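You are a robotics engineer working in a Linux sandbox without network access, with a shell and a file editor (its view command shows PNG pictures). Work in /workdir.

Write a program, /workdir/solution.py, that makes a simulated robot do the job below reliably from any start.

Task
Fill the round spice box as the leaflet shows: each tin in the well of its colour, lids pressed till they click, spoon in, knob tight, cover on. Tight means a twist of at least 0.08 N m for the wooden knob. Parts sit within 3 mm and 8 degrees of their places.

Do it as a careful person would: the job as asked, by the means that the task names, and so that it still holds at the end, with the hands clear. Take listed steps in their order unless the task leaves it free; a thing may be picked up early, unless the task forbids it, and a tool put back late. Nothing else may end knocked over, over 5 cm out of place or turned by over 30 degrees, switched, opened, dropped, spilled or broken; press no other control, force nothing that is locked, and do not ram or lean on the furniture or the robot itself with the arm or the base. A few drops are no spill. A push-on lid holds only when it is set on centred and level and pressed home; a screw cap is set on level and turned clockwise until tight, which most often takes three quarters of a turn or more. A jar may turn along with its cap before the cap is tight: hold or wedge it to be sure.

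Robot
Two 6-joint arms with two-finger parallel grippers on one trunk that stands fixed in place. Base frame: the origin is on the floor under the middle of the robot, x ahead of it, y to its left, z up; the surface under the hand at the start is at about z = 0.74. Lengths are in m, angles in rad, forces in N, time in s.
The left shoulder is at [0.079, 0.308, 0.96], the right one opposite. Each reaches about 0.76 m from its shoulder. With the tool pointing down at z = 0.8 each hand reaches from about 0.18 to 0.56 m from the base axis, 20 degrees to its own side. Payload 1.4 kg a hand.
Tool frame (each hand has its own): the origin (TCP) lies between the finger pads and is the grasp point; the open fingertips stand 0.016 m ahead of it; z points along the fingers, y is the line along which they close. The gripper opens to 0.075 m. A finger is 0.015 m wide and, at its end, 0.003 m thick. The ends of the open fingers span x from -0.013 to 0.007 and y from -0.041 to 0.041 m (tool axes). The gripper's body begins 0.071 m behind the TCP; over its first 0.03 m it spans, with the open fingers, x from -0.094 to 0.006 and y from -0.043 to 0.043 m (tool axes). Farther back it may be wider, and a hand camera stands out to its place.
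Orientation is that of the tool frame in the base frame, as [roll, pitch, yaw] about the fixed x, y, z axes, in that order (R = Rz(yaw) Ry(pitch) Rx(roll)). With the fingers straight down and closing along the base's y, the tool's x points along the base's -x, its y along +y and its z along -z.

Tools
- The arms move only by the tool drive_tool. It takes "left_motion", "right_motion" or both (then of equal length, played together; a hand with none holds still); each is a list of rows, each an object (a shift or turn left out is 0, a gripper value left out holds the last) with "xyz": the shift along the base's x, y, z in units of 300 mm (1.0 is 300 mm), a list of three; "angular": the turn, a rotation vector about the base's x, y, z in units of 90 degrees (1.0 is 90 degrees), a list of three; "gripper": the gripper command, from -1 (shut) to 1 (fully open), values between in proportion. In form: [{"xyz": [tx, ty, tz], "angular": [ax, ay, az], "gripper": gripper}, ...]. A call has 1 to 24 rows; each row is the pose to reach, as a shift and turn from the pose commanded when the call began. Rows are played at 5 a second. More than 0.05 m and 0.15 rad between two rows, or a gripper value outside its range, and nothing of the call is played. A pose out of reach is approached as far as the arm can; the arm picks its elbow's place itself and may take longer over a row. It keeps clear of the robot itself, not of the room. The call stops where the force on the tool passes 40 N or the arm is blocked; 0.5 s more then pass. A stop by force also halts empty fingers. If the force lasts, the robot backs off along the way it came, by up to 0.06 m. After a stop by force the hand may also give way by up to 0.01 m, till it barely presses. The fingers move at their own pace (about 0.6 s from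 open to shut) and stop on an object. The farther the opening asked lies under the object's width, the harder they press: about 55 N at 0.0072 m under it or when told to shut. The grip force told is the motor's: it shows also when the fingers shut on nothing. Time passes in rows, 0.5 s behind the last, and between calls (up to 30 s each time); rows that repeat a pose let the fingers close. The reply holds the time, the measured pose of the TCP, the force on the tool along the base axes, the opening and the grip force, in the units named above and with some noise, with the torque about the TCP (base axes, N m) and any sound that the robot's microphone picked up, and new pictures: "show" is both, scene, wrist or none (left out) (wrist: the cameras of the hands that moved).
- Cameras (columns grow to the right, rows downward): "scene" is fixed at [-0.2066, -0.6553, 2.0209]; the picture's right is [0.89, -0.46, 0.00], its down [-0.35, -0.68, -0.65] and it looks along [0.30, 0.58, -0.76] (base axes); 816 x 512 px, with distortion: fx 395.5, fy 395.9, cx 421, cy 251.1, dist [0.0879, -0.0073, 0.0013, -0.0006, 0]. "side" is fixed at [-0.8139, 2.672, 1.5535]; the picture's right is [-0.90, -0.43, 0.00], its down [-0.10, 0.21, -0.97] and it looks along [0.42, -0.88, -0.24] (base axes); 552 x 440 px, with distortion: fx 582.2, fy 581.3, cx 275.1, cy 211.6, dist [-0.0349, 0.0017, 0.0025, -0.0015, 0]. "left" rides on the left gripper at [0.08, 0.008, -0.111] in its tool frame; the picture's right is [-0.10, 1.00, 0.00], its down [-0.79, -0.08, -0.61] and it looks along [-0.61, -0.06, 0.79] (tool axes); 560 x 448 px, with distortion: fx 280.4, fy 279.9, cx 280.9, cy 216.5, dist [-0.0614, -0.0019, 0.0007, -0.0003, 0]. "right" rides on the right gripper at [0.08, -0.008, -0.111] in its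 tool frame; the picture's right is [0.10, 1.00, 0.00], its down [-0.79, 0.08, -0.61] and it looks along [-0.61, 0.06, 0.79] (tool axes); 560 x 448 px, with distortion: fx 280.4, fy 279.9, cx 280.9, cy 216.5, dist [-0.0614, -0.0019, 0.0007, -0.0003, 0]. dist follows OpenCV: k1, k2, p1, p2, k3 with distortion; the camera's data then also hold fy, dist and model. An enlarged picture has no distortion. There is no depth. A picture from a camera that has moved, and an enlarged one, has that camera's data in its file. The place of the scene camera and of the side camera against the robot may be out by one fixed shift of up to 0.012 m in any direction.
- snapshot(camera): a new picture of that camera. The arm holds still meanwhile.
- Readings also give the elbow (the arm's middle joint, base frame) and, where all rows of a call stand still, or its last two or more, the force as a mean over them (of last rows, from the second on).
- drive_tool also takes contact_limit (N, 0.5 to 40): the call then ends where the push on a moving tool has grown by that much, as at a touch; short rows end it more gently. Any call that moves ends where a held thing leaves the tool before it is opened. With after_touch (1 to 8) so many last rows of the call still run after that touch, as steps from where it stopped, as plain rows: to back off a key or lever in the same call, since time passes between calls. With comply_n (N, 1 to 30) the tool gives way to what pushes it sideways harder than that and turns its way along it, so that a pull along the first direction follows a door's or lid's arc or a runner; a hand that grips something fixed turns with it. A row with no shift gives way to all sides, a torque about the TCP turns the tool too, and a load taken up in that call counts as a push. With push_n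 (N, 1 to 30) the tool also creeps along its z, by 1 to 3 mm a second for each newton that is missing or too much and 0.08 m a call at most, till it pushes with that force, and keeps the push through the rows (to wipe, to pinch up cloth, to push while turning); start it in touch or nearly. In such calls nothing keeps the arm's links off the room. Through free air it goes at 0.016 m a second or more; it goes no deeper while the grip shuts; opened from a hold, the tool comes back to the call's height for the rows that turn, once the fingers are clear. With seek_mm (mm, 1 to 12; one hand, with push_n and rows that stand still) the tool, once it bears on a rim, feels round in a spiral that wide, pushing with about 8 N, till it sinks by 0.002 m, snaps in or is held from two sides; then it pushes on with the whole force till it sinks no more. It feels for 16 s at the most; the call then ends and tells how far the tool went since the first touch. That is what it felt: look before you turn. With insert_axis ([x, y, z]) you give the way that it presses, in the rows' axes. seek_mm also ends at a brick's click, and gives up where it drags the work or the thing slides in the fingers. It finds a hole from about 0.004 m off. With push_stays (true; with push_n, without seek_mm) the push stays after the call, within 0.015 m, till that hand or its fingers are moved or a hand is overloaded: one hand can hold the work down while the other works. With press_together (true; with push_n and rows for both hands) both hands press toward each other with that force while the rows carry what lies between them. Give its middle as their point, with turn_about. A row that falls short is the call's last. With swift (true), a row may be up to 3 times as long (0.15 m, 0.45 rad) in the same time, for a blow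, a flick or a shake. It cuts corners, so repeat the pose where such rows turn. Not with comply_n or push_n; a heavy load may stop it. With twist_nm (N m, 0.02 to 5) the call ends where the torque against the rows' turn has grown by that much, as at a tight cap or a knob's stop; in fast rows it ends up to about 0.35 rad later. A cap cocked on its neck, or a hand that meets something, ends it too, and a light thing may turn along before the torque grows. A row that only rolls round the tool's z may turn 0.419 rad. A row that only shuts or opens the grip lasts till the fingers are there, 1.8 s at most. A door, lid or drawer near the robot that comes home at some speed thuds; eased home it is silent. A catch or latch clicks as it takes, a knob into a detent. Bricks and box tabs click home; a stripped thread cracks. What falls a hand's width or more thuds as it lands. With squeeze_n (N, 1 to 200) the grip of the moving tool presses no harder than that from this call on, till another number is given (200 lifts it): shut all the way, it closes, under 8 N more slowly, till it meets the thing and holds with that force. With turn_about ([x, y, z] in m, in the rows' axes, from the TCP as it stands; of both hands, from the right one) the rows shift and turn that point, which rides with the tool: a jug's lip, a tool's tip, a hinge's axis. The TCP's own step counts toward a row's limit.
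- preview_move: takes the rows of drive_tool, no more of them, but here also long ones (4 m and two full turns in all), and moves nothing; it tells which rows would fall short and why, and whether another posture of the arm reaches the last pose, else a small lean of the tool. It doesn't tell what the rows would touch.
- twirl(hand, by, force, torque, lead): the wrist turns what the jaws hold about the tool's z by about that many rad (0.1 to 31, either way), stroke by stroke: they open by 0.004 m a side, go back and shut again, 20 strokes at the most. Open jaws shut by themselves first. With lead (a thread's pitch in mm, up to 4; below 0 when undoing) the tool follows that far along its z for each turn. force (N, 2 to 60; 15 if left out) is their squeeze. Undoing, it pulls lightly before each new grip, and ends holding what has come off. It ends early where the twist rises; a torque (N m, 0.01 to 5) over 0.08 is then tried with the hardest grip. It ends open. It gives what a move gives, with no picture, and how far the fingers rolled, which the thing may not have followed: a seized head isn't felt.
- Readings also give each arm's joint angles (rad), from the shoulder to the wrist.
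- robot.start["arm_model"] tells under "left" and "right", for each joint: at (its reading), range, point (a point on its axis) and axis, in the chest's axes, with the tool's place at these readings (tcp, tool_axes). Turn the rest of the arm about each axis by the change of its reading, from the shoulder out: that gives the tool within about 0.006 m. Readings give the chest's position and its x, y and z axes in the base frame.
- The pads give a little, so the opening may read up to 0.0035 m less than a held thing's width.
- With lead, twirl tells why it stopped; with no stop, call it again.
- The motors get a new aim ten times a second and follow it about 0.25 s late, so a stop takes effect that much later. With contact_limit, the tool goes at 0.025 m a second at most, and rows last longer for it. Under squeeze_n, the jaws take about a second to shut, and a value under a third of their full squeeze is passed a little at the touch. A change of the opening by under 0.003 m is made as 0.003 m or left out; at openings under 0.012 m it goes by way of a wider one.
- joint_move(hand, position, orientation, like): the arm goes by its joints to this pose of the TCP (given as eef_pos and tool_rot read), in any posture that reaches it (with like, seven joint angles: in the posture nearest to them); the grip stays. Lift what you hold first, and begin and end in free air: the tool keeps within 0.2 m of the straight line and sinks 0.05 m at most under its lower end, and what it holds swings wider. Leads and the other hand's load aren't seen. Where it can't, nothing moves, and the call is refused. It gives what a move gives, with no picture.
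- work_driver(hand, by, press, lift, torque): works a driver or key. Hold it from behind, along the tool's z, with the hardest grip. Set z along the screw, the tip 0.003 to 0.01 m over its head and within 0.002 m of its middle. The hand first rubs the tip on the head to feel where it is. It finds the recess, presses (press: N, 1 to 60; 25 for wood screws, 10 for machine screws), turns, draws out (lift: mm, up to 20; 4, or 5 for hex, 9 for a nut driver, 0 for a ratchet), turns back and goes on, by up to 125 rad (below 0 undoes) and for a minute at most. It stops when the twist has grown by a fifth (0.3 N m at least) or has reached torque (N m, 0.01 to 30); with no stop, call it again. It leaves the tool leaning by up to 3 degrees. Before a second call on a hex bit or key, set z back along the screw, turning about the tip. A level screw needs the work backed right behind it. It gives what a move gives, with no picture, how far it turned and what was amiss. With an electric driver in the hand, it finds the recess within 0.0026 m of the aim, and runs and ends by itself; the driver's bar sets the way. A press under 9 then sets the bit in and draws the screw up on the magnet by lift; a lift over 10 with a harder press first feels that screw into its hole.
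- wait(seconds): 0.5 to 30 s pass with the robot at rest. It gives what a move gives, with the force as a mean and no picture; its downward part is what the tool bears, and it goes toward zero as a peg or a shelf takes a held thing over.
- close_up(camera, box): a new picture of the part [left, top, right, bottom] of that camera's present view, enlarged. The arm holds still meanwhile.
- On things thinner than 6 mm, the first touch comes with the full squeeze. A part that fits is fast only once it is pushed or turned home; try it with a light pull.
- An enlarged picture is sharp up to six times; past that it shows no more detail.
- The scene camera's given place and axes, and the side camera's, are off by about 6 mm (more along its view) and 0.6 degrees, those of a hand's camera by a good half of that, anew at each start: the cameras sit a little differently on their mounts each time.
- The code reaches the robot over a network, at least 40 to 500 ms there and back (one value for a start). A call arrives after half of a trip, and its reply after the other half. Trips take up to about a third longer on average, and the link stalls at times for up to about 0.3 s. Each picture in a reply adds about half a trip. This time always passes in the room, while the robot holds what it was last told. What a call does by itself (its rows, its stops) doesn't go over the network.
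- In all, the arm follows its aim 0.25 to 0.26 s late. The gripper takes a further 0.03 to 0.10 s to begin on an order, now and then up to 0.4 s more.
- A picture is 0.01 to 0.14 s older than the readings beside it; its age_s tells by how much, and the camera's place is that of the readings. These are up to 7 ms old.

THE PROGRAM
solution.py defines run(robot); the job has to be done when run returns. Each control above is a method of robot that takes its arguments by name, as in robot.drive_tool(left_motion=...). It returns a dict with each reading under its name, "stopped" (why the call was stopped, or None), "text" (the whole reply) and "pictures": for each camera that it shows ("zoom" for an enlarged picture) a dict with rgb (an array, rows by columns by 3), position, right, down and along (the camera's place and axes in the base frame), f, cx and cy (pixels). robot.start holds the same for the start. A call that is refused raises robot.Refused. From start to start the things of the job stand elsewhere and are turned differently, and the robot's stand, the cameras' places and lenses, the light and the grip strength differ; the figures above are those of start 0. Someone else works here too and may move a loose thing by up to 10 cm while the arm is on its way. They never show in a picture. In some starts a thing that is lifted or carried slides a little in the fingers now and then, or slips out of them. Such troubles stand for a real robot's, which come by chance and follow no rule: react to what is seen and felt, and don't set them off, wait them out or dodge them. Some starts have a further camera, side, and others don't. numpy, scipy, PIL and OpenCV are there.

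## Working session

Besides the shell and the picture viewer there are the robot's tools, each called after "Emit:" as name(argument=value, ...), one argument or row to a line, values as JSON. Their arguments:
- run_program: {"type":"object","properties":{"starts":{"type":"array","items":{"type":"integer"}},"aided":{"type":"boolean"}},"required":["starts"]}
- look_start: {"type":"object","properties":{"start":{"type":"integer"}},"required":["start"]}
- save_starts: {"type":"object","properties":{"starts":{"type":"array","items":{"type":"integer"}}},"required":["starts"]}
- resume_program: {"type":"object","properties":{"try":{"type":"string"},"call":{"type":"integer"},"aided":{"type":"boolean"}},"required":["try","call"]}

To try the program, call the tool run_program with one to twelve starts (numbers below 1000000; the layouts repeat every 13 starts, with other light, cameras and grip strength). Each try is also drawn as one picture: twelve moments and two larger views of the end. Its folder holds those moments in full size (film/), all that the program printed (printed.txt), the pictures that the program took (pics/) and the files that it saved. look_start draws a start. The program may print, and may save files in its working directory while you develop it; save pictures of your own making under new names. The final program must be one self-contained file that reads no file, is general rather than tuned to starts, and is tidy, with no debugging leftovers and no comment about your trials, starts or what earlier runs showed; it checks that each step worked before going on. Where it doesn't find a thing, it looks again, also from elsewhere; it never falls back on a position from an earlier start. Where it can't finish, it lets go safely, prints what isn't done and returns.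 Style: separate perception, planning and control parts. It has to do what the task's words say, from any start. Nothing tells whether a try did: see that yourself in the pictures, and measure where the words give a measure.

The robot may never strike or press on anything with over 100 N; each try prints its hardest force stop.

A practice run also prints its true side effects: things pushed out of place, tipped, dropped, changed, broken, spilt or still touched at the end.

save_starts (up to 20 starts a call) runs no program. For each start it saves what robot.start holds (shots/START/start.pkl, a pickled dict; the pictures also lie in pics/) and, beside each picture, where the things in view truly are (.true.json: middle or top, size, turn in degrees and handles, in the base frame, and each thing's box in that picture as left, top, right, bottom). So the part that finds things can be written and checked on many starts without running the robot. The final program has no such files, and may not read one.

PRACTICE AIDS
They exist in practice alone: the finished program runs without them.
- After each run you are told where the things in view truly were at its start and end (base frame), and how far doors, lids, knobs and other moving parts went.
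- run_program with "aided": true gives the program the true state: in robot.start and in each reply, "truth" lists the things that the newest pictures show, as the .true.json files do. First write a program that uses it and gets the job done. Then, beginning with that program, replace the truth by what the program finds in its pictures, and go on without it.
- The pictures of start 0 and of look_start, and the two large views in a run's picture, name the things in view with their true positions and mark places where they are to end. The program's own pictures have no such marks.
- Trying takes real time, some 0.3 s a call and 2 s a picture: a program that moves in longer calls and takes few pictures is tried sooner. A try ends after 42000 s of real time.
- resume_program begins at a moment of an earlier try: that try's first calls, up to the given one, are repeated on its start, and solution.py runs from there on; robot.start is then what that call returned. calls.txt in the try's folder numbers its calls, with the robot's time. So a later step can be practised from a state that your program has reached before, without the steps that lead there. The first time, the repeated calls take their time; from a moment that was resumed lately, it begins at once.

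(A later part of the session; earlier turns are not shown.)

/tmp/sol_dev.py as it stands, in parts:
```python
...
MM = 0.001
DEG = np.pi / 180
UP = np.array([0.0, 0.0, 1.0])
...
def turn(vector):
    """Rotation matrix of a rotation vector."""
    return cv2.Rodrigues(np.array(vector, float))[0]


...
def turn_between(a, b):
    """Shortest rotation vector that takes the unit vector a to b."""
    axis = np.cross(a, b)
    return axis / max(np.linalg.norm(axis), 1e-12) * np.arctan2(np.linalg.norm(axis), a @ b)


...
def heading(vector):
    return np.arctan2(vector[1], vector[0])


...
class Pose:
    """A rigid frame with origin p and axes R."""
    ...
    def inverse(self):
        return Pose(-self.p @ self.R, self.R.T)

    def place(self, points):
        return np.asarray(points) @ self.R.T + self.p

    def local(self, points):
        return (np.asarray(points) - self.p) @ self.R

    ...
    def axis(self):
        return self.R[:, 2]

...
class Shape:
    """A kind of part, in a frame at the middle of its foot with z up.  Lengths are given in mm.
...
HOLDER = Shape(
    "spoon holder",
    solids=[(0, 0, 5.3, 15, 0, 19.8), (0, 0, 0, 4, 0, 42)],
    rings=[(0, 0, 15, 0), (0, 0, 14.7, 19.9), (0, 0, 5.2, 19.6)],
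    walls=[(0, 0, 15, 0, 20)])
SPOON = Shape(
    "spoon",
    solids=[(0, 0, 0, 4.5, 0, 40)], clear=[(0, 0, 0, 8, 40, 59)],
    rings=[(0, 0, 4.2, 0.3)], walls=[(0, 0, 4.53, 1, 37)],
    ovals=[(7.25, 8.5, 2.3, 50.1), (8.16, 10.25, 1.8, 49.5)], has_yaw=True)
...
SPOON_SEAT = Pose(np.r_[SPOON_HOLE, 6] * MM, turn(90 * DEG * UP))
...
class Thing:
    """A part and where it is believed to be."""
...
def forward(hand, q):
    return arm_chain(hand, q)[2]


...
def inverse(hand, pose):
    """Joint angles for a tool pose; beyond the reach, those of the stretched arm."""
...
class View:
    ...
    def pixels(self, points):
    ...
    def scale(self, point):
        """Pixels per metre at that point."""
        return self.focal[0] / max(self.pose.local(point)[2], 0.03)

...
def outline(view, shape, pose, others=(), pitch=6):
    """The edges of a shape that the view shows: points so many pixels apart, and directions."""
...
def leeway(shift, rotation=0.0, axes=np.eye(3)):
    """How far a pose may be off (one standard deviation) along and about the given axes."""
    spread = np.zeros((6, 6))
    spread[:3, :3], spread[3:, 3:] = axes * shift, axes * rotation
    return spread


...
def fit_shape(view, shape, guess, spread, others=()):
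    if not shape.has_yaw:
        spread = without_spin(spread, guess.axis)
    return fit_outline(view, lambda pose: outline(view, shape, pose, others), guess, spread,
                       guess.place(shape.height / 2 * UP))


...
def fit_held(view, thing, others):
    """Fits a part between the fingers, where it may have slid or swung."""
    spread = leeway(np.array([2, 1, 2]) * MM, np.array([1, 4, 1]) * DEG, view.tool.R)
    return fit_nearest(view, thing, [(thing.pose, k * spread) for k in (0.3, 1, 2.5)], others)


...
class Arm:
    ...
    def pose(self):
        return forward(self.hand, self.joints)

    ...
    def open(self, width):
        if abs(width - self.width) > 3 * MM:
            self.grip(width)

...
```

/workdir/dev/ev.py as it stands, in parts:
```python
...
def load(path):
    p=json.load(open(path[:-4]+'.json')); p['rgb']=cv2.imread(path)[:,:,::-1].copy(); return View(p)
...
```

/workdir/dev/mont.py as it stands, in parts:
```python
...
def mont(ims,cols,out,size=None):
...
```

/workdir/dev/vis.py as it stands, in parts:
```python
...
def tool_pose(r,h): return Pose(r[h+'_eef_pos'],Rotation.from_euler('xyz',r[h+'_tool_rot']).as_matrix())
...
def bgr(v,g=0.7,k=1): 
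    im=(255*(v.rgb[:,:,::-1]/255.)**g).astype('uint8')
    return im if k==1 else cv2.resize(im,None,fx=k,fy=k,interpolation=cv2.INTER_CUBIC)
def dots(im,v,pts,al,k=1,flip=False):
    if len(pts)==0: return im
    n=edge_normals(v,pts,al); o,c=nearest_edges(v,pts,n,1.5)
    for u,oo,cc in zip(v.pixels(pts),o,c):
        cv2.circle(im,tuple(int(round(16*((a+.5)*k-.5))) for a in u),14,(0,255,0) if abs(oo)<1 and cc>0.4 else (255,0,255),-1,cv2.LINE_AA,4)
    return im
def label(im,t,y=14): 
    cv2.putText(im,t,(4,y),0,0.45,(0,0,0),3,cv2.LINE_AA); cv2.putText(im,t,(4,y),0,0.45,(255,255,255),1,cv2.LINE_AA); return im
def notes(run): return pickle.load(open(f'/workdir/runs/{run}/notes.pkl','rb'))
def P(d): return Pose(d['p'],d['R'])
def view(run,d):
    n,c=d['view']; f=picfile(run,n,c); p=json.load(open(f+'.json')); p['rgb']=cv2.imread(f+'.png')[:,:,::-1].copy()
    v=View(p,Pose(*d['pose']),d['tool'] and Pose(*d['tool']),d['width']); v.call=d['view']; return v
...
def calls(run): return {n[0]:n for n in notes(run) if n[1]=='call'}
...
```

```bash
cd /workdir && cat dev/ed.py dev/plans.py dev/lib.py dev/hook.py dev/build.py | head -170; cat > /tmp/sp.py <<'E'
import sys; sys.path.insert(0,'/workdir/dev')
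from vis import *
np.set_printoptions(precision=1,suppress=True,linewidth=200)
for run in sorted(os.listdir('/workdir/runs')):
    if run<'025' or not os.path.exists(f'/workdir/runs/{run}/notes.pkl'): continue
    N=notes(run)
    for i,n in enumerate(N):
        if n[1]=='inspect' and n[3]['shape']=='spoon':
            h=N[i-1]; hp=P(h[4]); sp=P(n[4])
            v=view(run,n[2])
            up=Pose(hp.place(0.02*UP)-0.02*UP,turn(turn_between(sp.axis,UP))@sp.R)
            f=fit_shape(v,SPOON,up,leeway(1*MM,np.array([.25,.25,8])*DEG),[Thing(HOLDER,hp)])
            print(run,'holder',hp.p/MM,hp.axis[:2]/DEG,'spoon',sp.axis[:2]/DEG,'yaw %.0f'%(sp.yaw/DEG),'m %.2f'%n[4]['match'],'| top vs upright',(sp.place(0.053*UP)-up.place(0.053*UP))/MM,'new',(f.pose.place(0.053*UP)-up.place(0.053*UP))/MM,'%.0f %.2f'%(f.pose.yaw/DEG,f.match))
E
python /tmp/sp.py
```

```text
def sub(f,a,b,n=1):
    f='/workdir/'+(f if '/' in f else 'src/'+f); s=open(f).read(); assert s.count(a)>=1,(f,a); assert n==0 or s.count(a)==n,(f,a,s.count(a)); open(f,'w').write(s.replace(a,b))
def between(f,a,b,new):
    f='/workdir/'+(f if '/' in f else 'src/'+f); s=open(f).read(); assert s.count(a)==1,(f,a,s.count(a)); i=s.index(a); j=s.index(b,i) if b else len(s); open(f,'w').write(s[:i]+new+s[j:])
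import sys; sys.path.insert(0,'/workdir/dev')
from vis import *
import lib
def build(k):
    T=[]
    for c in ('scene','left','right','side'):
        try:
            for t in json.load(open(f'/workdir/shots/{k}/pics/000_{c}.true.json'))['things']:
                if not any(t['name']==u['name'] and np.allclose(t['centre'],u['centre'],atol=0.003) for u in T): T.append(t)
        except FileNotFoundError: pass
    s=Scene(); b=[t for t in T if t['name'].startswith('round')][0]
    s.things=[Thing(BOX,Pose((*b['centre'][:2],COUNTER),turn((b['yaw']+90)*DEG*UP)))]
    s.leaflet=Pose(s.box.pose.p+(0.18,-0.02,0))
    for t in T:
        sh={'tin':TIN,'lid':LID,'cover':COVER,'knob':KNOB,'spoon':HOLDER}.get(t['name'].split()[-1])
        if sh: s.things.append(Thing(sh,Pose((*t['centre'][:2],t['foot_top_z'][0])),t['name'].split()[0] if sh is TIN else ''))
    return s
lib.roughness=lambda views,places: np.where((places[:,0]>0.2)&(np.abs(places[:,1])<0.6),0.05,1)
def trial(s,thing,base,seat,out):
    for _ in range(5):
        try:
            grip,spot=plan_grip(s,thing,base.pose@seat); hand,tilt,_=grip; sh=thing.shape; hold=HOLDS[sh]; ih=grip.in_hand(sh); ob=s.obstacles(thing); ob.floor=min(ob.floor,sh.lowest(thing.pose))
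            m,g=best_tool(hand,sh,thing.pose,ih,ob)
            route(hand,stance(hand,45*DEG,0.22),g.raised(max(64*MM-hold.height,32*MM)),s.obstacles(),hold.width+REACHING)
            m2,t=best_tool(hand,sh,spot or base.pose@seat,ih,ob,spot is None)
            route(hand,g.raised(0.028),t.raised(0.018 if spot else hold.hover),ob,hold.width,ih.place(sh.skin))
            wt=lambda p:'%.0f/%.0f'%(math.asin(-p.R[2,0])/DEG,wrap(heading(p.R[:,1])-np.pi/2)/DEG)
            if spot or tilt<0 or min(m,m2)<4 or sh in (COVER,KNOB,SPOON): out.append(f'{thing}({thing.pose.p[0]:.2f},{thing.pose.p[1]:.2f}){hand[0]}{wt(g)}>{wt(t)}{"R" if spot else ""}[{m:.0f},{m2:.0f}]')
            if sh is KNOB and spot is None:
                p=(base.pose@seat).p; a=spin(hand,t,p,4.5,s.obstacles(base)); out.append('stroke %d'%(5*len(spin(hand,a[-1],p,-4.5,s.obstacles(base)))))
            s.take_up(thing)
            if spot is None: break
            s.move(thing,sh.settled(spot))
        except Trouble as e: out.append(f'!!{thing}{thing.pose.p[:2]} {e}'); break
    s.move(thing,base.pose@seat); thing.seat=base
for k in map(int,sys.argv[1:] if __name__=="__main__" else ()):
    s=build(k); out=[]; box=s.box
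    names=['turmeric','mint','cumin','mustard','coriander','chili','salt']
    for w in FILLING:
        t=[t for t in s.loose(TIN) if t.name==names[w]]
        if t: trial(s,t[0],box,WELL_SEATS[w],out)
        else: s.things.append(Thing(TIN,box.pose@WELL_SEATS[w],seat=box))
    for w in FILLING:
        if s.loose(LID):
            l=min(s.loose(LID),key=lambda t:apart(t.pose.p,box.pose.p))
            if min(apart(b,l.pose.p) for b in ARM_BASE.values())>FARTHEST_GRIP:
                ps=plan_drag(s,'left',l); route('left',stance('left',45*DEG,0.22),ps[0].raised(0.04),s.obstacles(),0); out.append(f'drag {inverse("left",ps[0])/DEG}'); l.pose=l.pose.moved(ps[-1].p-ps[0].p)
            trial(s,l,box,WELL_SEATS[w]@LID_SEAT,out)
    if s.of(HOLDER):
        sp=Thing(SPOON,Pose(s.of(HOLDER)[0].pose.p,SPOON_SEAT.R),seat=s.of(HOLDER)[0]); s.things.append(sp); trial(s,sp,box,SPOON_SEAT,out)
    c=s.of(COVER)[0]
    if not s.of(KNOB): s.things.append(Thing(KNOB,Pose((0.3,-0.5,COUNTER))))
    trial(s,s.of(KNOB)[0],c,KNOB_SEAT,out); trial(s,c,box,COVER_SEAT,out)
    print(k,' '.join(out),flush=True)
import glob,sys,pickle,json,os
sys.path.insert(0,'/workdir/dev')
def source(dev=True):
    out=''
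    for f in sorted(glob.glob('/workdir/src/*.py')): out+=open(f).read().rstrip('\n')+'\n\n'
    if not dev: out=''.join(l for l in out.splitlines(True) if not l.rstrip().endswith('#D'))
    return out.rstrip('\n')+'\n'
def note(*a): pass
open('/tmp/sol_dev.py','w').write(source())
exec(compile(source(),'/tmp/sol_dev.py','exec'))
from mont import mont
np.set_printoptions(precision=2,suppress=True,linewidth=200)

import pickle as _pickle, traceback as _traceback, time as _time
NOTES=[]; CALLS=[0]
def _plain(x):
    if isinstance(x,View): return dict(view=x.call,pose=(x.pose.p,x.pose.R),tool=None if x.tool is None else (x.tool.p,x.tool.R),width=x.width)
    if isinstance(x,Pose): return dict(p=x.p,R=x.R)
    if isinstance(x,Fit): return dict(p=x.pose.p,R=x.pose.R,match=x.match,count=x.count)
    if isinstance(x,Thing): return dict(shape=x.shape.name,p=x.pose.p,R=x.pose.R,name=x.name,colour=x.colour,seated=x.seat is not None)
    if isinstance(x,Shape): return x.name
    if isinstance(x,np.ndarray): return x.copy()
    if isinstance(x,(list,tuple)): return [_plain(y) for y in x]
    if isinstance(x,dict): return {_plain(k):_plain(y) for k,y in x.items()}
    if x is None or isinstance(x,(str,int,float,np.generic)): return x
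    return str(x)
def note(tag,*a): NOTES.append((CALLS[0],tag,*_plain(a)))
_init=View.__init__
def _vinit(self,picture,*a,**k): _init(self,picture,*a,**k); self.call=picture.get('call')
View.__init__=_vinit
class _Rec:
    def __init__(s,robot):
        s._r=robot; s.start=robot.start; s.Refused=robot.Refused
        for k,p in s.start.get('pictures',{}).items(): p['call']=(0,k)
    def __getattr__(s,name):
        f=getattr(s._r,name)
        def call(**k):
            r=f(**k); CALLS[0]+=1
            for c,p in r.get('pictures',{}).items(): p['call']=(CALLS[0],c)
            NOTES.append((CALLS[0],'call',name,k,{a:b for a,b in r.items() if a!='pictures'})); return r
        return call
_run=globals().get('experiment') or run
def run(robot):
    t=_time.time(); np.set_printoptions(precision=2,suppress=True,linewidth=200)
    try: _run(_Rec(robot))
    except Exception: print(_traceback.format_exc()[-1500:])
    finally:
        _pickle.dump(NOTES,open('notes.pkl','wb')); print('calls',CALLS[0],'real s %.0f cpu %.0f'%(_time.time()-t,_time.process_time()))
class _P(_pickle.Pickler):
    def persistent_id(s,o):
        if isinstance(o,type) and o.__name__=='Refused': return ('refused',)
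        if isinstance(o,Shape): return ('g',[k for k,v in globals().items() if v is o][0])
        if isinstance(o,_Rec): return ('robot',)
        if isinstance(o,type) and globals().get(o.__name__) is o and o.__module__==View.__module__: return ('g',o.__name__)
def checkpoint(job,tag=''):
    for v in job.scene.views:
        v.blurred={}
        for k in ('tone','slopes','warmth','gripper_mask'): v.__dict__.pop(k,None)
    with open(f'ck_{CALLS[0]}.pkl','wb') as f: _P(f).dump(job) if len(job.scene.loose(TIN))==7 else None
    note('checkpoint',tag)
def restore(robot,run,call):
    class U(_pickle.Unpickler):
        def persistent_load(s,i): return robot if i[0]=='robot' else robot.Refused if i[0]=='refused' else globals()[i[1]]
    job=U(open(f'/workdir/runs/{run}/ck_{call}.pkl','rb')).load(); return job
import sys,glob
def source(dev=True):
    out=''
    for f in sorted(glob.glob('/workdir/src/*.py')): out+=open(f).read().rstrip('\n')+'\n\n'
    if not dev: out=''.join(l for l in out.splitlines(True) if not l.rstrip().endswith('#D'))
    return out.rstrip('\n')+'\n'
if __name__=='__main__':
    if sys.argv[1:]==['final']: s=source(False)
    else: s=source()+''.join('\n'+open(f).read() for f in sys.argv[1:])+open('/workdir/dev/hook.py').read()
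    compile(s,'solution.py','exec'); open('/workdir/solution.py','w').write(s); print(len(s.splitlines()),'lines')
025_start16 holder [ 442.2 -525.7  747.4] [-0.3  1. ] spoon [ 1.7 -0.9] yaw 92 m 0.83 | top vs upright [ 0.8 -0.8  0.3] new [ 0.9 -0.4 -0. ] 92 0.67
025_start18 holder [ 419.6 -354.1  745.1] [ 0.5 -1.8] spoon [ 1.1 -2.8] yaw 94 m 0.75 | top vs upright [ 0.7 -2.  -0. ] new [0.3 0.2 0.1] 97 0.67
025_start19 holder [ 418.1 -502.4  743.9] [0.1 0.6] spoon [ 1.9 -1. ] yaw 92 m 0.82 | top vs upright [ 0.9 -0.7  0.5] new [0.6 0.3 0.3] 90 0.71
025_start20 holder [ 477.1 -363.2  744.6] [0.2 0.5] spoon [ 1.8 -0.8] yaw 94 m 0.82 | top vs upright [ 1.1 -1.1 -0. ] new [ 0.2 -0.1  0.3] 94 0.65
025_start24 holder [ 428.3 -423.8  745.4] [-1.3 -0.5] spoon [ 2.  -1.9] yaw 86 m 0.65 | top vs upright [ 0.9 -1.5  0. ] new [ 0.1 -0.9 -0.2] 84 0.64
026_start13 holder [ 436.7 -382.   744.9] [-0.2  0.6] spoon [ 1.9 -0.6] yaw 92 m 0.67 | top vs upright [ 0.7 -1.  -0.1] new [ 0.2 -0.2  0.1] 93 0.61
026_start14 holder [ 385.9 -432.5  745.8] [-0.   0.1] spoon [ 1.9 -0.9] yaw 91 m 0.77 | top vs upright [ 0.9 -0.4 -0. ] new [0.1 0.3 0.5] 92 0.54
026_start25 holder [ 394.7 -457.5  746.5] [0.9 0.3] spoon [ 1.9 -0.1] yaw 91 m 0.81 | top vs upright [ 0.9 -0.1 -0. ] new [ 0.6 -0.1 -0. ] 91 0.64
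026_start36 holder [ 363.3 -503.7  746.9] [0.1 1.2] spoon [ 1.9 -0.3] yaw 88 m 0.79 | top vs upright [ 1.1 -0.7  0.1] new [ 1.2 -0.4  0.1] 88 0.68
027_start114 holder [ 364.  -502.5  744.4] [1.  0.7] spoon [ 2.4 -1.1] yaw 88 m 0.86 | top vs upright [ 1.1 -0.6  0.3] new [-0.2 -1.7 -0.9] 78 0.69
028_start105 holder [ 386.3 -432.7  747.5] [-0.1  0.6] spoon [ 1.2 -0.7] yaw 91 m 0.74 | top vs upright [ 0.7 -1.   0.1] new [ 0.3 -0.8 -0.5] 89 0.67
028_start106 holder [ 544.4 -475.2  747.2] [0.3 0.3] spoon [ 2.6 -1.2] yaw 93 m 0.70 | top vs upright [ 1.  -1.3  0. ] new [0.1 0.1 0.1] 95 0.53
028_start106 holder [ 544.7 -476.1  749.7] [-0.   0.4] spoon [ 2.7 -1.9] yaw 93 m 0.60 | top vs upright [ 1.  -1.8 -0.1] new [ 0.  -0.1  0.2] 90 0.52Traceback (most recent call last):
  File "/tmp/sp.py", line 9, in <module>
    h=N[i-1]; hp=P(h[4]); sp=P(n[4])
                 ~^^^^^^
  File "/workdir/dev/vis.py", line 16, in P
    def P(d): return Pose(d['p'],d['R'])
                          ~^^^^^
KeyError: 'p'
```

```bash
cd /workdir && cat dev/mont.py; cat > /tmp/sp.py <<'E'
import sys; sys.path.insert(0,'/workdir/dev')
from vis import *
np.set_printoptions(precision=1,suppress=True,linewidth=200)
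ims=[]
for run in ['025_start16','025_start20','027_start114','028_start106']:
    N=notes(run)
    for i,n in enumerate(N):
        if n[1]=='inspect' and n[3]['shape']=='spoon':
            h=N[i-1]; hp=P(h[4]); sp=P(n[4])
            v=view(run,n[2])
            up=Pose(hp.place(0.02*UP)-0.02*UP,turn(turn_between(sp.axis,UP))@sp.R)
            for pose in (None,up,sp):
                k=3; im=bgr(v,0.7,k)
                if pose is not None: dots(im,v,*outline(v,SPOON,pose,[Thing(HOLDER,hp)]),k); dots(im,v,*outline(v,HOLDER,hp),k)
                c=(v.pixels(up.place(0.028*UP))*k).astype(int); r=int(v.scale(up.p)*0.042*k)
                im=cv2.copyMakeBorder(im,r,r,r,r,0)[c[1]:c[1]+2*r,c[0]:c[0]+2*r]; ims.append(cv2.resize(im,(420,420),interpolation=cv2.INTER_AREA))
            break
cv2.imwrite('v/a.png',np.hstack([np.vstack(ims[i:i+3]) for i in range(0,len(ims),3)]))
E
python /tmp/sp.py
```

```text
import sys,cv2,numpy as np
def mont(ims,cols,out,size=None):
    ims=[cv2.imread(i) if isinstance(i,str) else i for i in ims]
    if size: ims=[cv2.resize(i,size,interpolation=cv2.INTER_AREA if size[0]<i.shape[1] else cv2.INTER_CUBIC) for i in ims]
    h=max(i.shape[0] for i in ims); w=max(i.shape[1] for i in ims)
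    rows=(len(ims)+cols-1)//cols
    M=np.zeros((rows*h,cols*w,3),np.uint8)
    for k,i in enumerate(ims):
        M[(k//cols)*h:(k//cols)*h+i.shape[0],(k%cols)*w:(k%cols)*w+i.shape[1]]=i
    cv2.imwrite(out,M)
if __name__=='__main__':
    mont(sys.argv[3:],int(sys.argv[1]),sys.argv[2])
```

View /workdir/v/a.png

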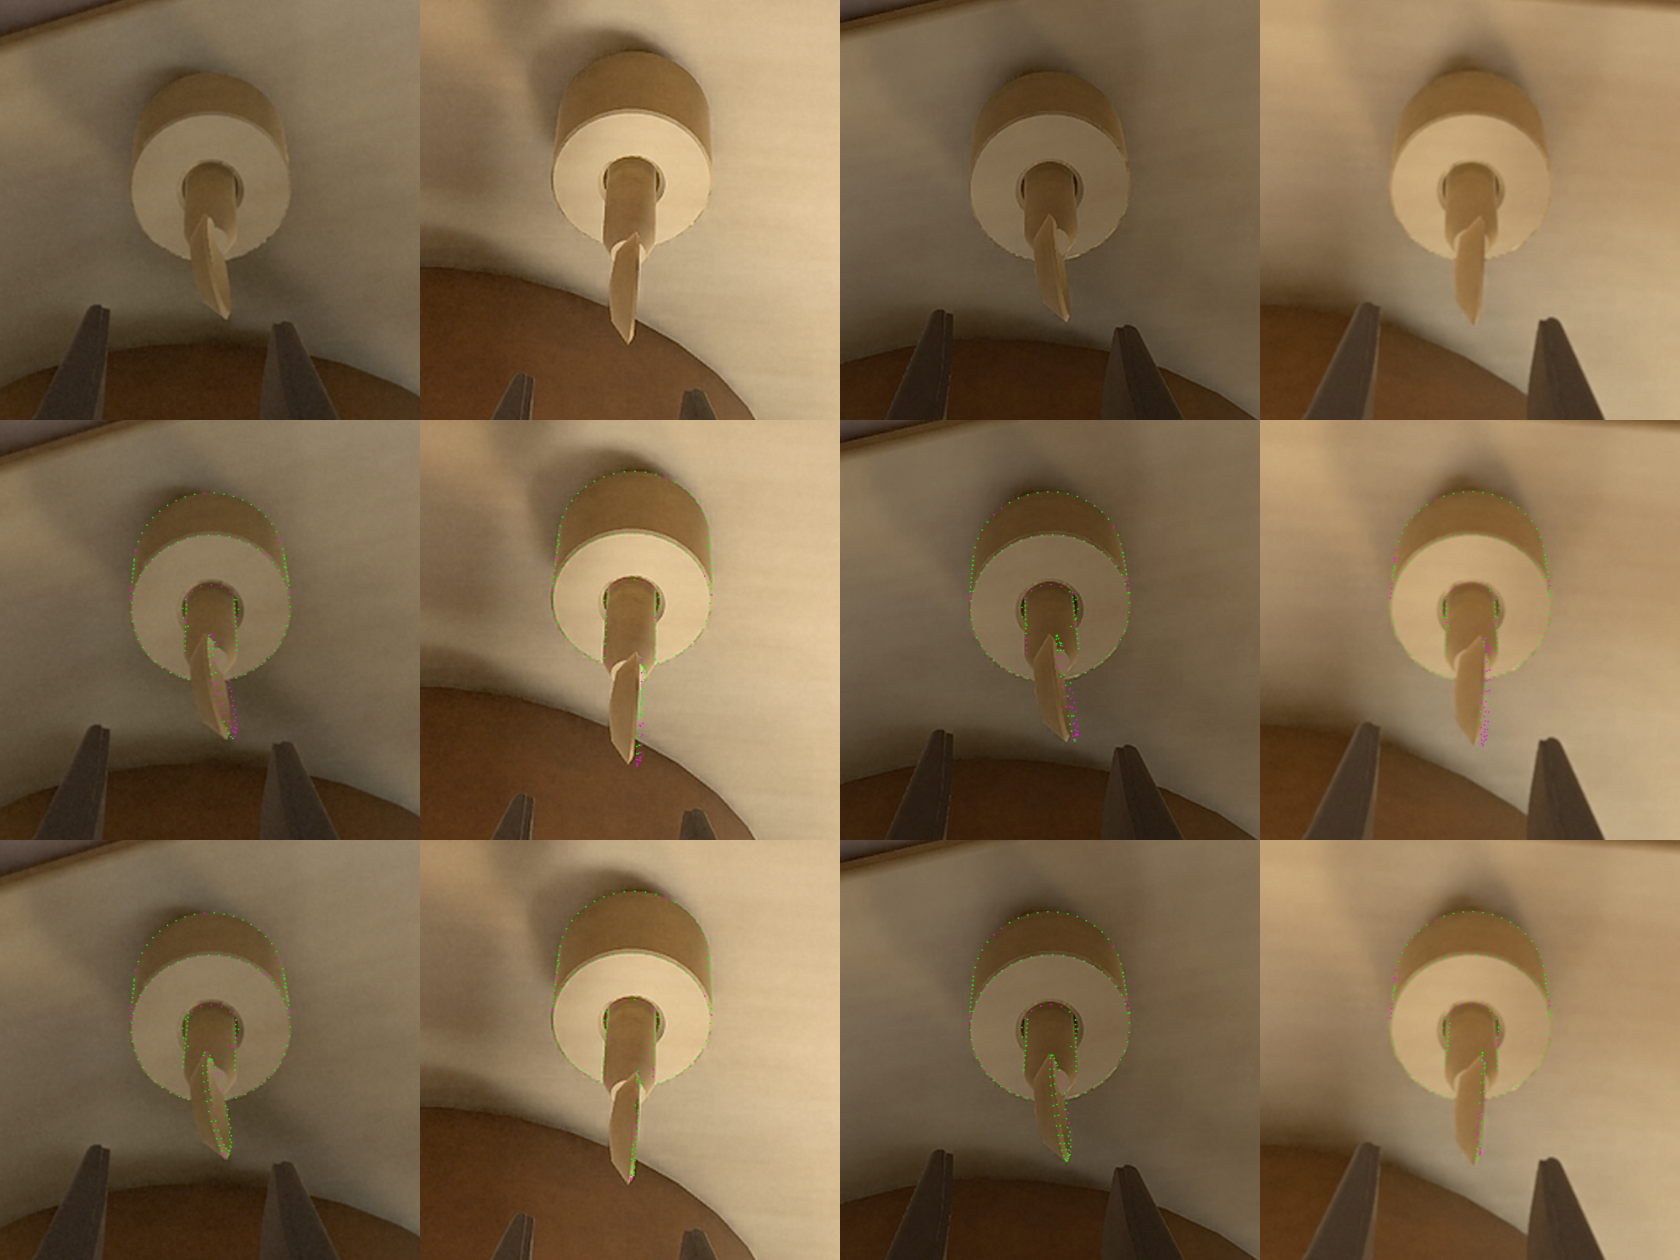

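```bash
cd /workdir && cat > /tmp/sp.py <<'E'
import sys; sys.path.insert(0,'/workdir/dev')
from vis import *
np.set_printoptions(precision=2,suppress=True,linewidth=200)
D=[]
for run in sorted(os.listdir('/workdir/runs')):
    if run<'024' or not os.path.exists(f'/workdir/runs/{run}/notes.pkl'): continue
    N=notes(run)
    for i,n in enumerate(N):
        if n[1]=='inspect' and n[3]['shape']=='spoon' and N[i-1][1]=='inspect':
            hp=P(N[i-1][4]); sp=P(n[4]); v=view(run,n[2])
            D.append((run,v,Pose(hp.place(0.02*UP)-0.02*UP,turn(turn_between(sp.axis,UP))@sp.R),hp)); break
print(len(D))
ims=[]
for run,v,up,hp in D[:12]:
    k=6; im=bgr(v,0.7,k)
    c=(v.pixels(up.place(0.045*UP))*k).astype(int); r=int(v.scale(up.p)*0.022*k)
    im=cv2.copyMakeBorder(im,r,r,r,r,0)[c[1]:c[1]+2*r,c[0]:c[0]+2*r]; im=cv2.resize(im,(400,400),interpolation=cv2.INTER_AREA)
    e=up.local(v.pose.p); ims.append(label(cv2.normalize(im,None,0,255,cv2.NORM_MINMAX)[:,70:330].copy(),f'{run[4:]} {heading(e)/DEG:.0f}'))
mont(ims,6,'v/a.png')
E
python /tmp/sp.py; grep -h -i spoon runs/028_start105/printed.txt | head; python - <<'E'
import json
for c in ('scene','right'):
  for t in json.load(open(f'/workdir/shots/1/pics/000_{c}.true.json'))['things']:
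    if 'spoon' in t['name']: print(t)
E
```

```text
picture count differs 0 240
{'name': 'spice spoon', 'centre': [0.389, -0.43, 0.777], 'size': [0.016, 0.009, 0.059], 'yaw': -90.0, 'tilt': 0, 'foot_top_z': [0.748, 0.807], 'box': [572, 297, 579, 310]}
{'name': 'spice spoon', 'centre': [0.389, -0.43, 0.777], 'size': [0.016, 0.009, 0.059], 'yaw': -90.0, 'tilt': 0, 'foot_top_z': [0.748, 0.807], 'box': [133, 121, 156, 139]}Traceback (most recent call last):
  File "/tmp/sp.py", line 10, in <module>
    hp=P(N[i-1][4]); sp=P(n[4]); v=view(run,n[2])
                                   ~~~~^^^^^^^^^^
  File "/workdir/dev/vis.py", line 18, in view
    n,c=d['view']; f=picfile(run,n,c); p=json.load(open(f+'.json')); p['rgb']=cv2.imread(f+'.png')[:,:,::-1].copy()
                     ~~~~~~~^^^^^^^^^
  File "/workdir/dev/vis.py", line 28, in picfile
    def picfile(run,n,c): return f'/workdir/runs/{run}/pics/000_{c}' if n==0 else picmap(run)[n]
                                                                                  ~~~~~~~~~~~^^^
KeyError: 397
```

View /workdir/v/a.png

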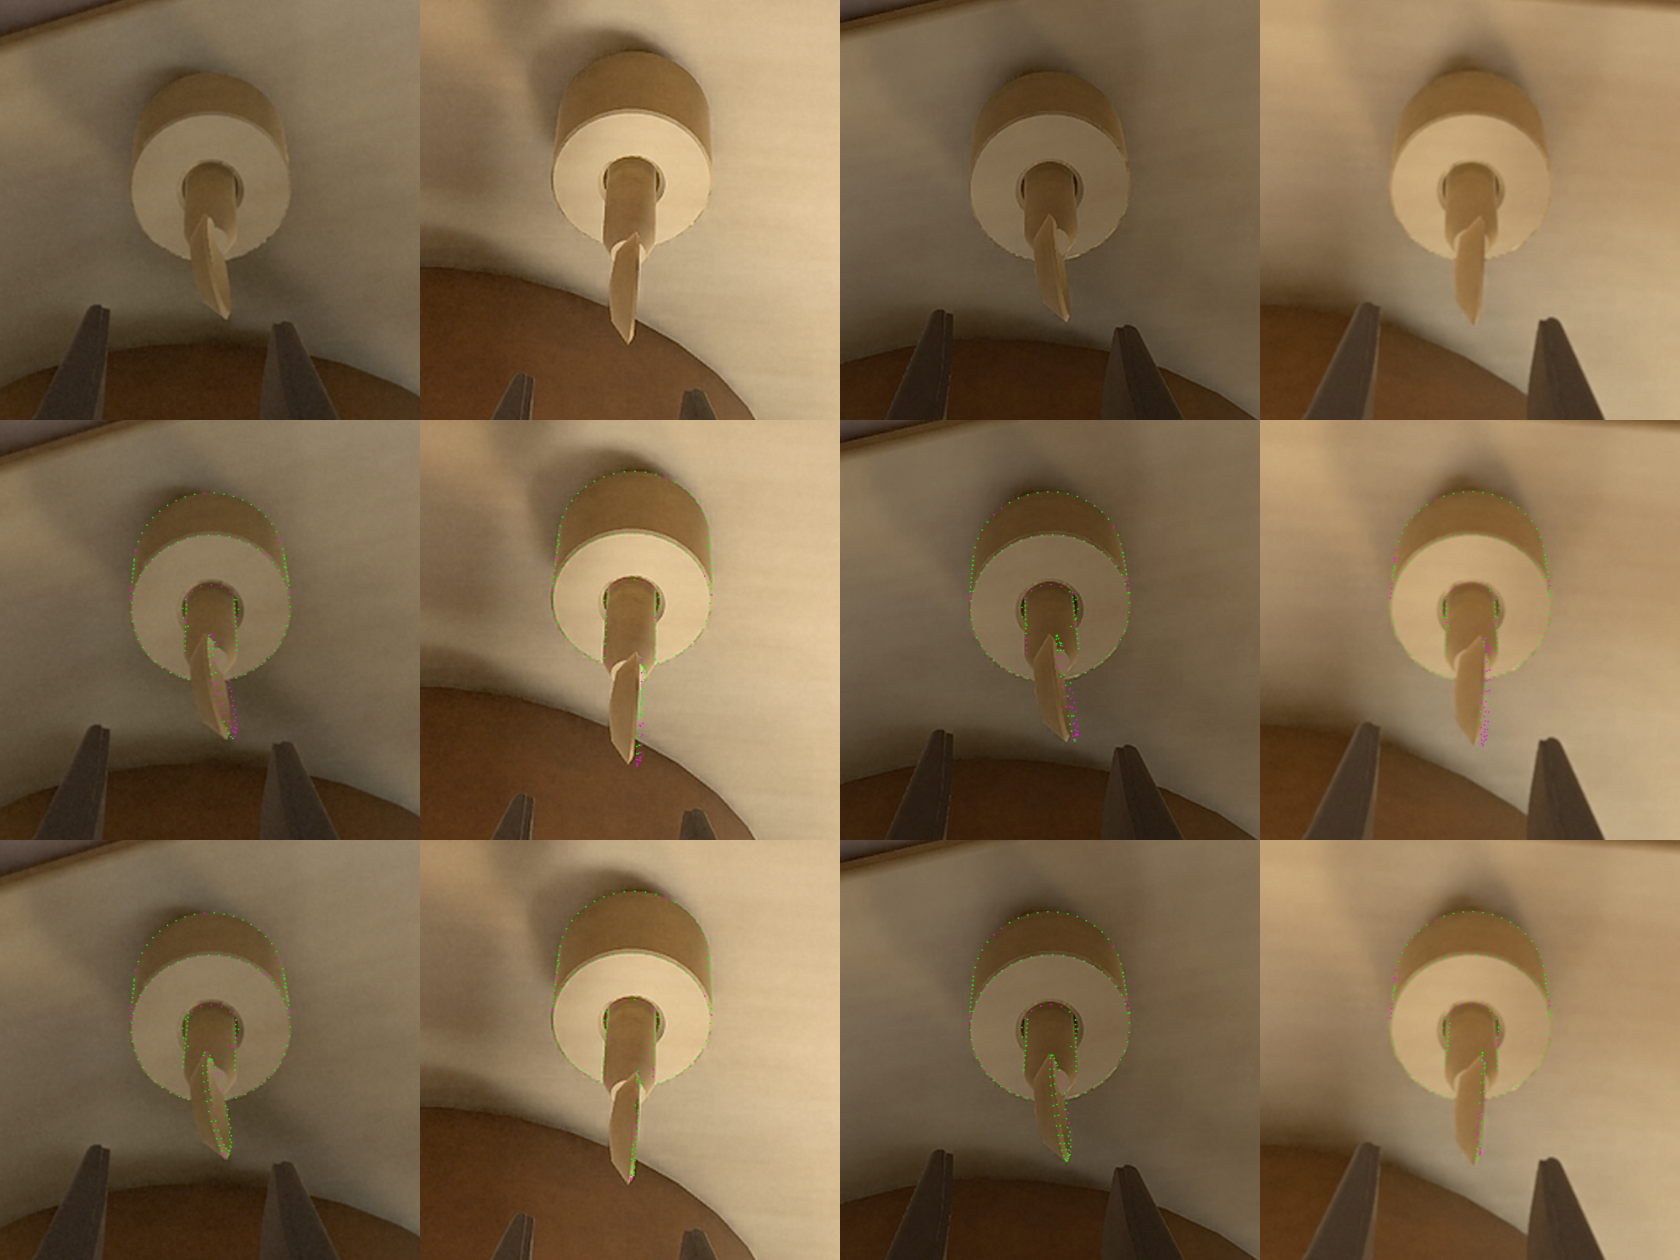

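```bash
cd /workdir && cat > dev/bowl.py <<'E'
import sys; sys.path.insert(0,'/workdir/dev')
from vis import *
D=[]
for run in sorted(os.listdir('/workdir/runs')):
    if run<'025' or not os.path.exists(f'/workdir/runs/{run}/notes.pkl'): continue
    N=notes(run)
    for i,n in enumerate(N):
        if n[1]=='inspect' and n[3]['shape']=='spoon' and N[i-1][1]=='inspect':
            hp=P(N[i-1][4]); v=view(run,n[2])
            hp=fit_shape(v,HOLDER,Pose(hp.place(0.01*UP)-0.01*UP),leeway(1*MM,0.3*DEG)).pose
            D.append((run,v,hp@Pose(R=SPOON_SEAT.R),hp)); break
if __name__=='__main__':
    print(len(D))
    ims=[]
    for run,v,up,hp in D[:12]:
        k=6; im=bgr(v,0.7,k)
        for a,b,y,z in eval(sys.argv[1]):
            t=np.linspace(0,2*np.pi,28); pts=up.place(np.c_[a*np.cos(t),y+0*t,z+b*np.sin(t)]*MM)
            for u in v.pixels(pts): cv2.circle(im,tuple(int(round(16*((a+.5)*k-.5))) for a in u),40,(0,255,0) if y>0 else (255,0,255),-1,cv2.LINE_AA,4)
        t=np.linspace(0,2*np.pi,20)
        for u in v.pixels(up.place(np.c_[4.5*np.cos(t),4.5*np.sin(t),40+0*t]*MM)): cv2.circle(im,tuple(int(round(16*((a+.5)*k-.5))) for a in u),40,(255,0,0),-1,cv2.LINE_AA,4)
        c=(v.pixels(up.place(0.045*UP))*k).astype(int); r=int(v.scale(up.p)*0.016*k)
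        im=cv2.copyMakeBorder(im,r,r,r,r,0)[c[1]:c[1]+2*r,c[0]:c[0]+2*r]; im=cv2.resize(im,(440,440),interpolation=cv2.INTER_AREA)
        e=up.local(v.pose.p); ims.append(label(im[:,100:340].copy(),f'{run[4:]} {heading(e)/DEG:.0f}'))
    mont(ims,6,'v/a.png')
E
python dev/bowl.py "[(8,10,1.0,49),(5,6.5,-3,49)]"
```

```text
17
```

View /workdir/v/a.png

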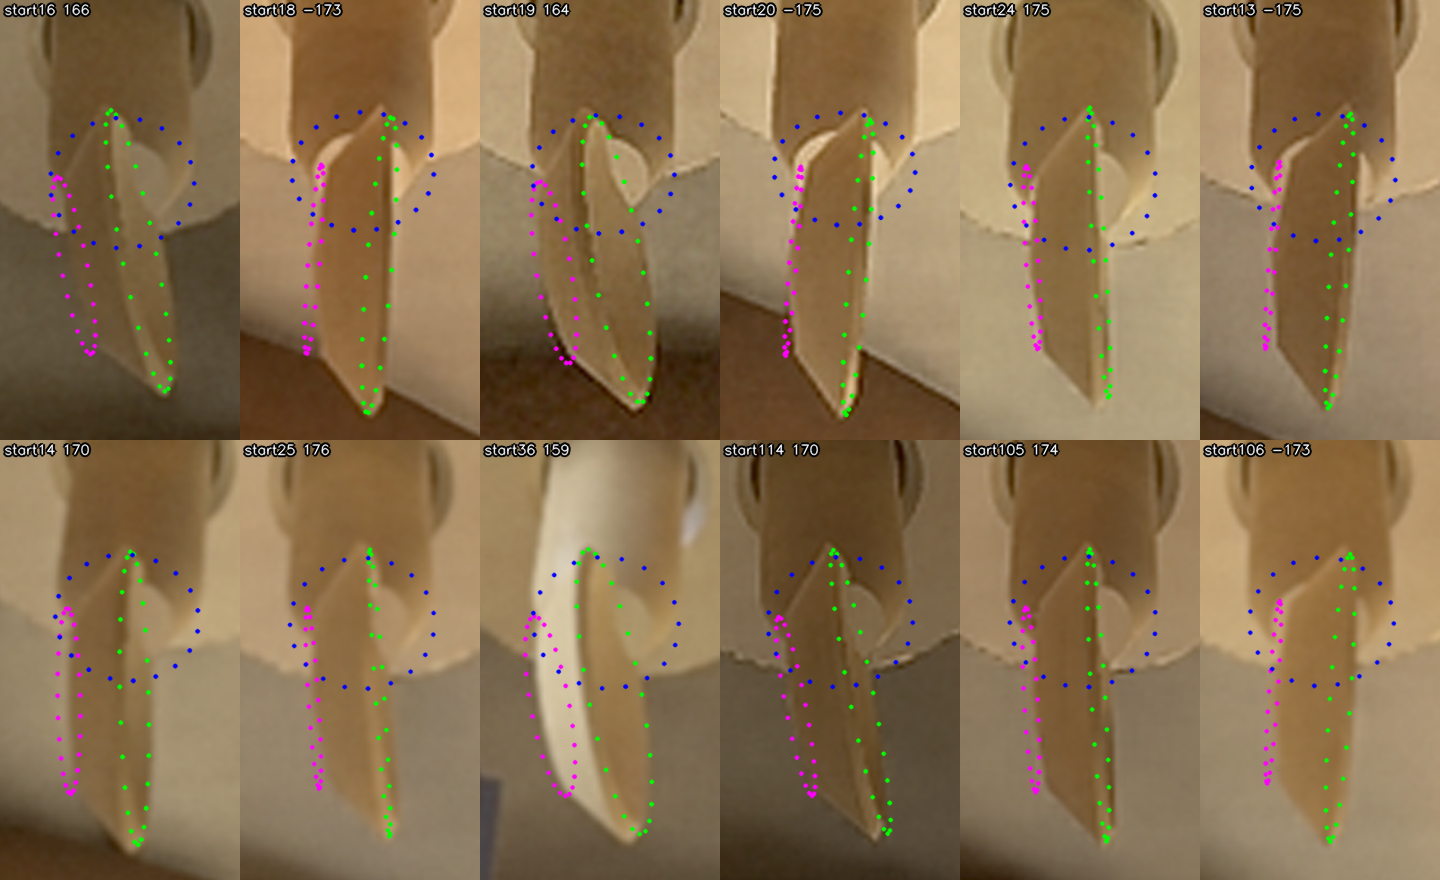

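```bash
cd /workdir && cat > dev/bowl2.py <<'E'
import sys; sys.path.insert(0,'/workdir/dev')
from bowl import *
np.set_printoptions(precision=1,suppress=True,linewidth=200)
def mk(ov,rings=[(0,0,4.2,0.3)]): return Shape("spoon",solids=[(0, 0, 0, 4.5, 0, 40)], clear=[(0, 0, 0, 8, 40, 59)],rings=rings, walls=[(0, 0, 4.53, 1, 37)],ovals=ov,has_yaw=True)
M=[mk([(7.25, 8.5, 2.3, 50.1), (8.16, 10.25, 1.8, 49.5)]),mk([(8.1,10.2,0.9,49),(5,6.5,-2.7,49)]),mk([(7.4,9.2,1.25,49.2),(8.2,10.3,0.6,49),(5,6.5,-2.7,49)])]
R=[]
for run,v,up,hp in D:
    r=[]
    for m in M:
        f=fit_shape(v,m,up,leeway(0.6*MM,np.array([1.5,1.5,8])*DEG),[Thing(HOLDER,hp)]); r.append(np.r_[f.pose.axis[:2]/DEG,f.pose.yaw/DEG,100*f.match])
    R.append(r)
print(np.mean(R,0),np.std(R,0))
R=[]
for run,*_ in D:
    N=notes(run); C=calls(run); ihs=None
    for i,n in enumerate(N):
        if n[1]=='gripped': g=n; ihs=None
        if n[1]=='base': base=n
        if n[1]=='calibrate': offs=n[5]
        if n[1]=='held' and n[3]['shape']=='spoon':
            v=view(run,n[2]); 
            if ihs is None: ihs=[v.tool.inverse()@P(n[3])]*len(M); ih0=ihs[0]
            fs=[fit_held(v,Thing(m,v.tool@ih),[]) for m,ih in zip(M,ihs)]; ihs=[v.tool.inverse()@f.pose for f in fs]; tool=v.tool
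        if n[1]=='dipped' and ihs:
            h=g[2]; seat=P(base[4])@SPOON_SEAT
            fr=Pose(seat.p,turn((heading(tool.R[:,1])-np.pi/2)*UP)); fr=Pose(seat.p,turn(turn_between(UP,seat.axis))@fr.R)
            t=forward(h,inverse(h,tool_pose(C[n[0]+1][4],h))+offs[h][0])
            r=[np.r_[fr.local((t@ih).p)/MM,100*f.match] for ih,f in zip(ihs,fs)]
            print(run[9:],*r,'prior',fr.local((t@ih0).p)/MM,flush=True)
            if r[0][2]<8: R.append(r)
            break
print(np.mean(R,0),np.std(R,0))
E
python dev/bowl2.py
```

```text
[[ 1.7 -0.2 90.9 74.9]
 [-0.9 -0.  90.  75.5]
 [-0.3  0.1 90.8 70.9]] [[0.4 0.5 2.5 7.9]
 [0.5 0.5 2.4 4.9]
 [0.4 0.6 2.6 6.2]]
16 [ 0.6  0.1 -1.2 82. ] [ 0.9 -0.  -1.3 80.7] [ 0.8 -0.1 -1.1 78.8] prior [ 2.1 -1.5 -0.2]
18 [-1.5 -0.2 -1.7 61.9] [-4.  -0.   2.2 81.3] [-1.6 -0.2 -1.4 74.1] prior [-2.1 -1.4 -1.9]
19 [-0.3 -0.1 -0.8 87.6] [-0.3 -0.1 -0.8 87.6] [-0.3 -0.1 -0.8 87.8] prior [-0.9 -1.4 -1.6]
20 [ 0.2 -0.   1.5 84.4] [-0.1  0.   1.9 93. ] [14.   0.  11.9 69.9] prior [-0.5 -1.4  0.2]
24 [ 0.3 -0.2 -1.  69.6] [ 0.2 -0.2 -1.  90.7] [ 0.2 -0.3 -0.7 89. ] prior [ 1.5 -1.9 -0.6]
13 [ 1.5 -0.8  0.9 90.1] [ 1.6 -0.9  0.8 87.8] [ 1.5 -1.   1.1 82.9] prior [ 0.8 -1.9  0.8]
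14 [-2.1  1.5 18.3 74.2] [-0.   1.3 20.1 79.7] [-2.2  1.2 18.9 73.6] prior [-1.6  0.3 19.1]
25 [-0.2 -0.2 -0.1 74. ] [ 0.3 -0.6 -0.7 78.2] [ 0.1 -0.7 -0.2 71.4] prior [ 0.3 -1.4 -0.5]
36 [-0.7 -0.4  1.4 72.4] [-0.6 -0.3  1.2 87.3] [-0.6 -0.5  1.2 81.8] prior [-1.6 -2.   0.4]
114 [ 1.7  0.2 -0.1 71.8] [ 1.4  0.2  0.3 84.5] [ 1.5  0.1  0.2 80. ] prior [ 1.9 -1.   0.2]
105 [ 0.7 -1.6  0.9 77.6] [ 0.6 -1.7  1.2 83.1] [ 0.6 -1.8  1.4 78.9] prior [ 0.3 -3.2  1.4]
106 [-2.9  1.7 17.9 70.9] [-2.8  1.6 18.  81.1] [-3.   1.5 18.3 77.6] prior [-4.1  0.2 17.6]
107 [ 1.5 -0.2  0.2 67. ] [ 1.7 -0.3 -0.1 72.5] [ 1.3 -0.3  0.6 64.6] prior [ 0.7 -1.5  0.3]
109 [ 0.5  0.4 -2.6 61.1] [ 0.7  0.3 -4.4 87.6] [-0.1  0.3 -2.8 75.2] prior [-3.  -1.1 -2.6]
110 [ 0.2 -0.  -1.  85. ] [ 0.1 -0.  -0.8 83.1] [ 0.5 -0.1 -1.3 79.7] prior [-0.3 -1.  -1. ]
113 [ 0.5  0.8 19.8 75.6] [ 0.4  0.9 20.  90. ] [ 0.7  0.9 19.6 79. ] prior [ 1.7 -0.6 19.9]
115 [ 0.4  0.1 -0.1 72.9] [ 0.8  0.2 -0.9 78.8] [ 0.4  0.1 -0.2 71.1] prior [ 0.  -1.6 -0.8]
[[ 0.3 -0.2 -0.3 75.5]
 [ 0.2 -0.2 -0.2 84. ]
 [ 1.3 -0.3  0.6 77.5]] [[0.8 0.5 1.2 8.9]
 [1.4 0.5 1.6 5.3]
 [3.6 0.5 3.3 6.6]]
```

```bash
cd /workdir && cat > /tmp/b3.py <<'E'
import sys; sys.path.insert(0,'/workdir/dev')
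from vis import *
np.set_printoptions(precision=1,suppress=True,linewidth=200)
def mk(ov,rings=[(0,0,4.2,0.3)]): return Shape("spoon",solids=[(0, 0, 0, 4.5, 0, 40)], clear=[(0, 0, 0, 8, 40, 59)],rings=rings, walls=[(0, 0, 4.53, 1, 37)],ovals=ov,has_yaw=True)
m=mk([(8.1,10.2,0.9,49),(5,6.5,-2.7,49)])
ims=[]
for run in ['025_start18','025_start20','028_start109']:
    N=notes(run); ih=None; c=0
    for i,n in enumerate(N):
        if n[1]=='held' and n[3]['shape']=='spoon':
            v=view(run,n[2]); c+=1
            if ih is None: ih=v.tool.inverse()@P(n[3]); print(ih.p/MM)
            f=fit_held(v,Thing(m,v.tool@ih),[]); ih=v.tool.inverse()@f.pose
            print(run,ih.p/MM,ih.axis/DEG,'%.2f'%f.match,f.count)
            if c<3:
                k=4; im=bgr(v,0.7,k); dots(im,v,*outline(v,m,f.pose),k)
                cc=(v.pixels(f.pose.place(0.03*UP))*k).astype(int); r=int(v.scale(f.pose.p)*0.036*k)
                im=cv2.copyMakeBorder(im,r,r,r,r,0)[cc[1]:cc[1]+2*r,cc[0]:cc[0]+2*r]; ims.append(cv2.resize(im,(640,640),interpolation=cv2.INTER_AREA)[:,200:440])
mont(ims,6,'v/a.png')
E
python /tmp/b3.py
```

```text
[16.6 -0.  60.5]
025_start18 [16.2  1.1 60.3] [-14.4  -0.3 -55.5] 0.81 60
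025_start18 [16.   1.2 60.3] [-14.3  -0.5 -55.5] 0.71 59
025_start18 [16.   1.2 60.3] [-13.9  -0.2 -55.6] 0.71 63
025_start18 [16.1  1.3 60.3] [-14.3  -0.5 -55.5] 0.73 59
025_start18 [17.5  1.1 56.2] [-15.4  -0.4 -55.2] 0.75 63
025_start18 [17.6  1.3 56. ] [-15.5  -0.7 -55.2] 0.81 63
[13.7  0.  60.1]
025_start20 [12.4  1.3 59.7] [-13.8  -0.4 -55.6] 0.84 50
025_start20 [12.4  1.4 59.5] [-13.7  -0.7 -55.6] 0.87 53
025_start20 [12.7  1.4 59. ] [-14.4  -0.7 -55.5] 0.89 51
025_start20 [12.7  1.4 58.8] [-14.5  -0.6 -55.4] 0.86 50
025_start20 [12.9  1.4 58.6] [-14.5  -0.6 -55.4] 0.93 51
[ 9.6  0.  61.3]
028_start109 [ 6.4  1.5 62.7] [ -5.7  -0.7 -57. ] 0.86 55
028_start109 [ 6.2  1.5 62.7] [ -6.2  -0.8 -57. ] 0.82 55
028_start109 [ 6.3  1.5 62.9] [ -6.2  -0.7 -57. ] 0.81 57
028_start109 [ 6.3  1.5 62.8] [ -6.9  -0.7 -56.9] 0.85 54
028_start109 [ 6.2  1.6 63. ] [ -6.7  -0.7 -56.9] 0.84 56
028_start109 [ 6.1  1.5 63.1] [ -6.9  -0.7 -56.9] 0.76 51
028_start109 [ 6.2  1.5 63.1] [ -7.4  -0.7 -56.8] 0.80 54
028_start109 [ 6.1  1.6 63.3] [ -7.4  -0.7 -56.8] 0.84 53
028_start109 [ 6.   1.5 63.4] [ -7.6  -0.7 -56.8] 0.88 49
```

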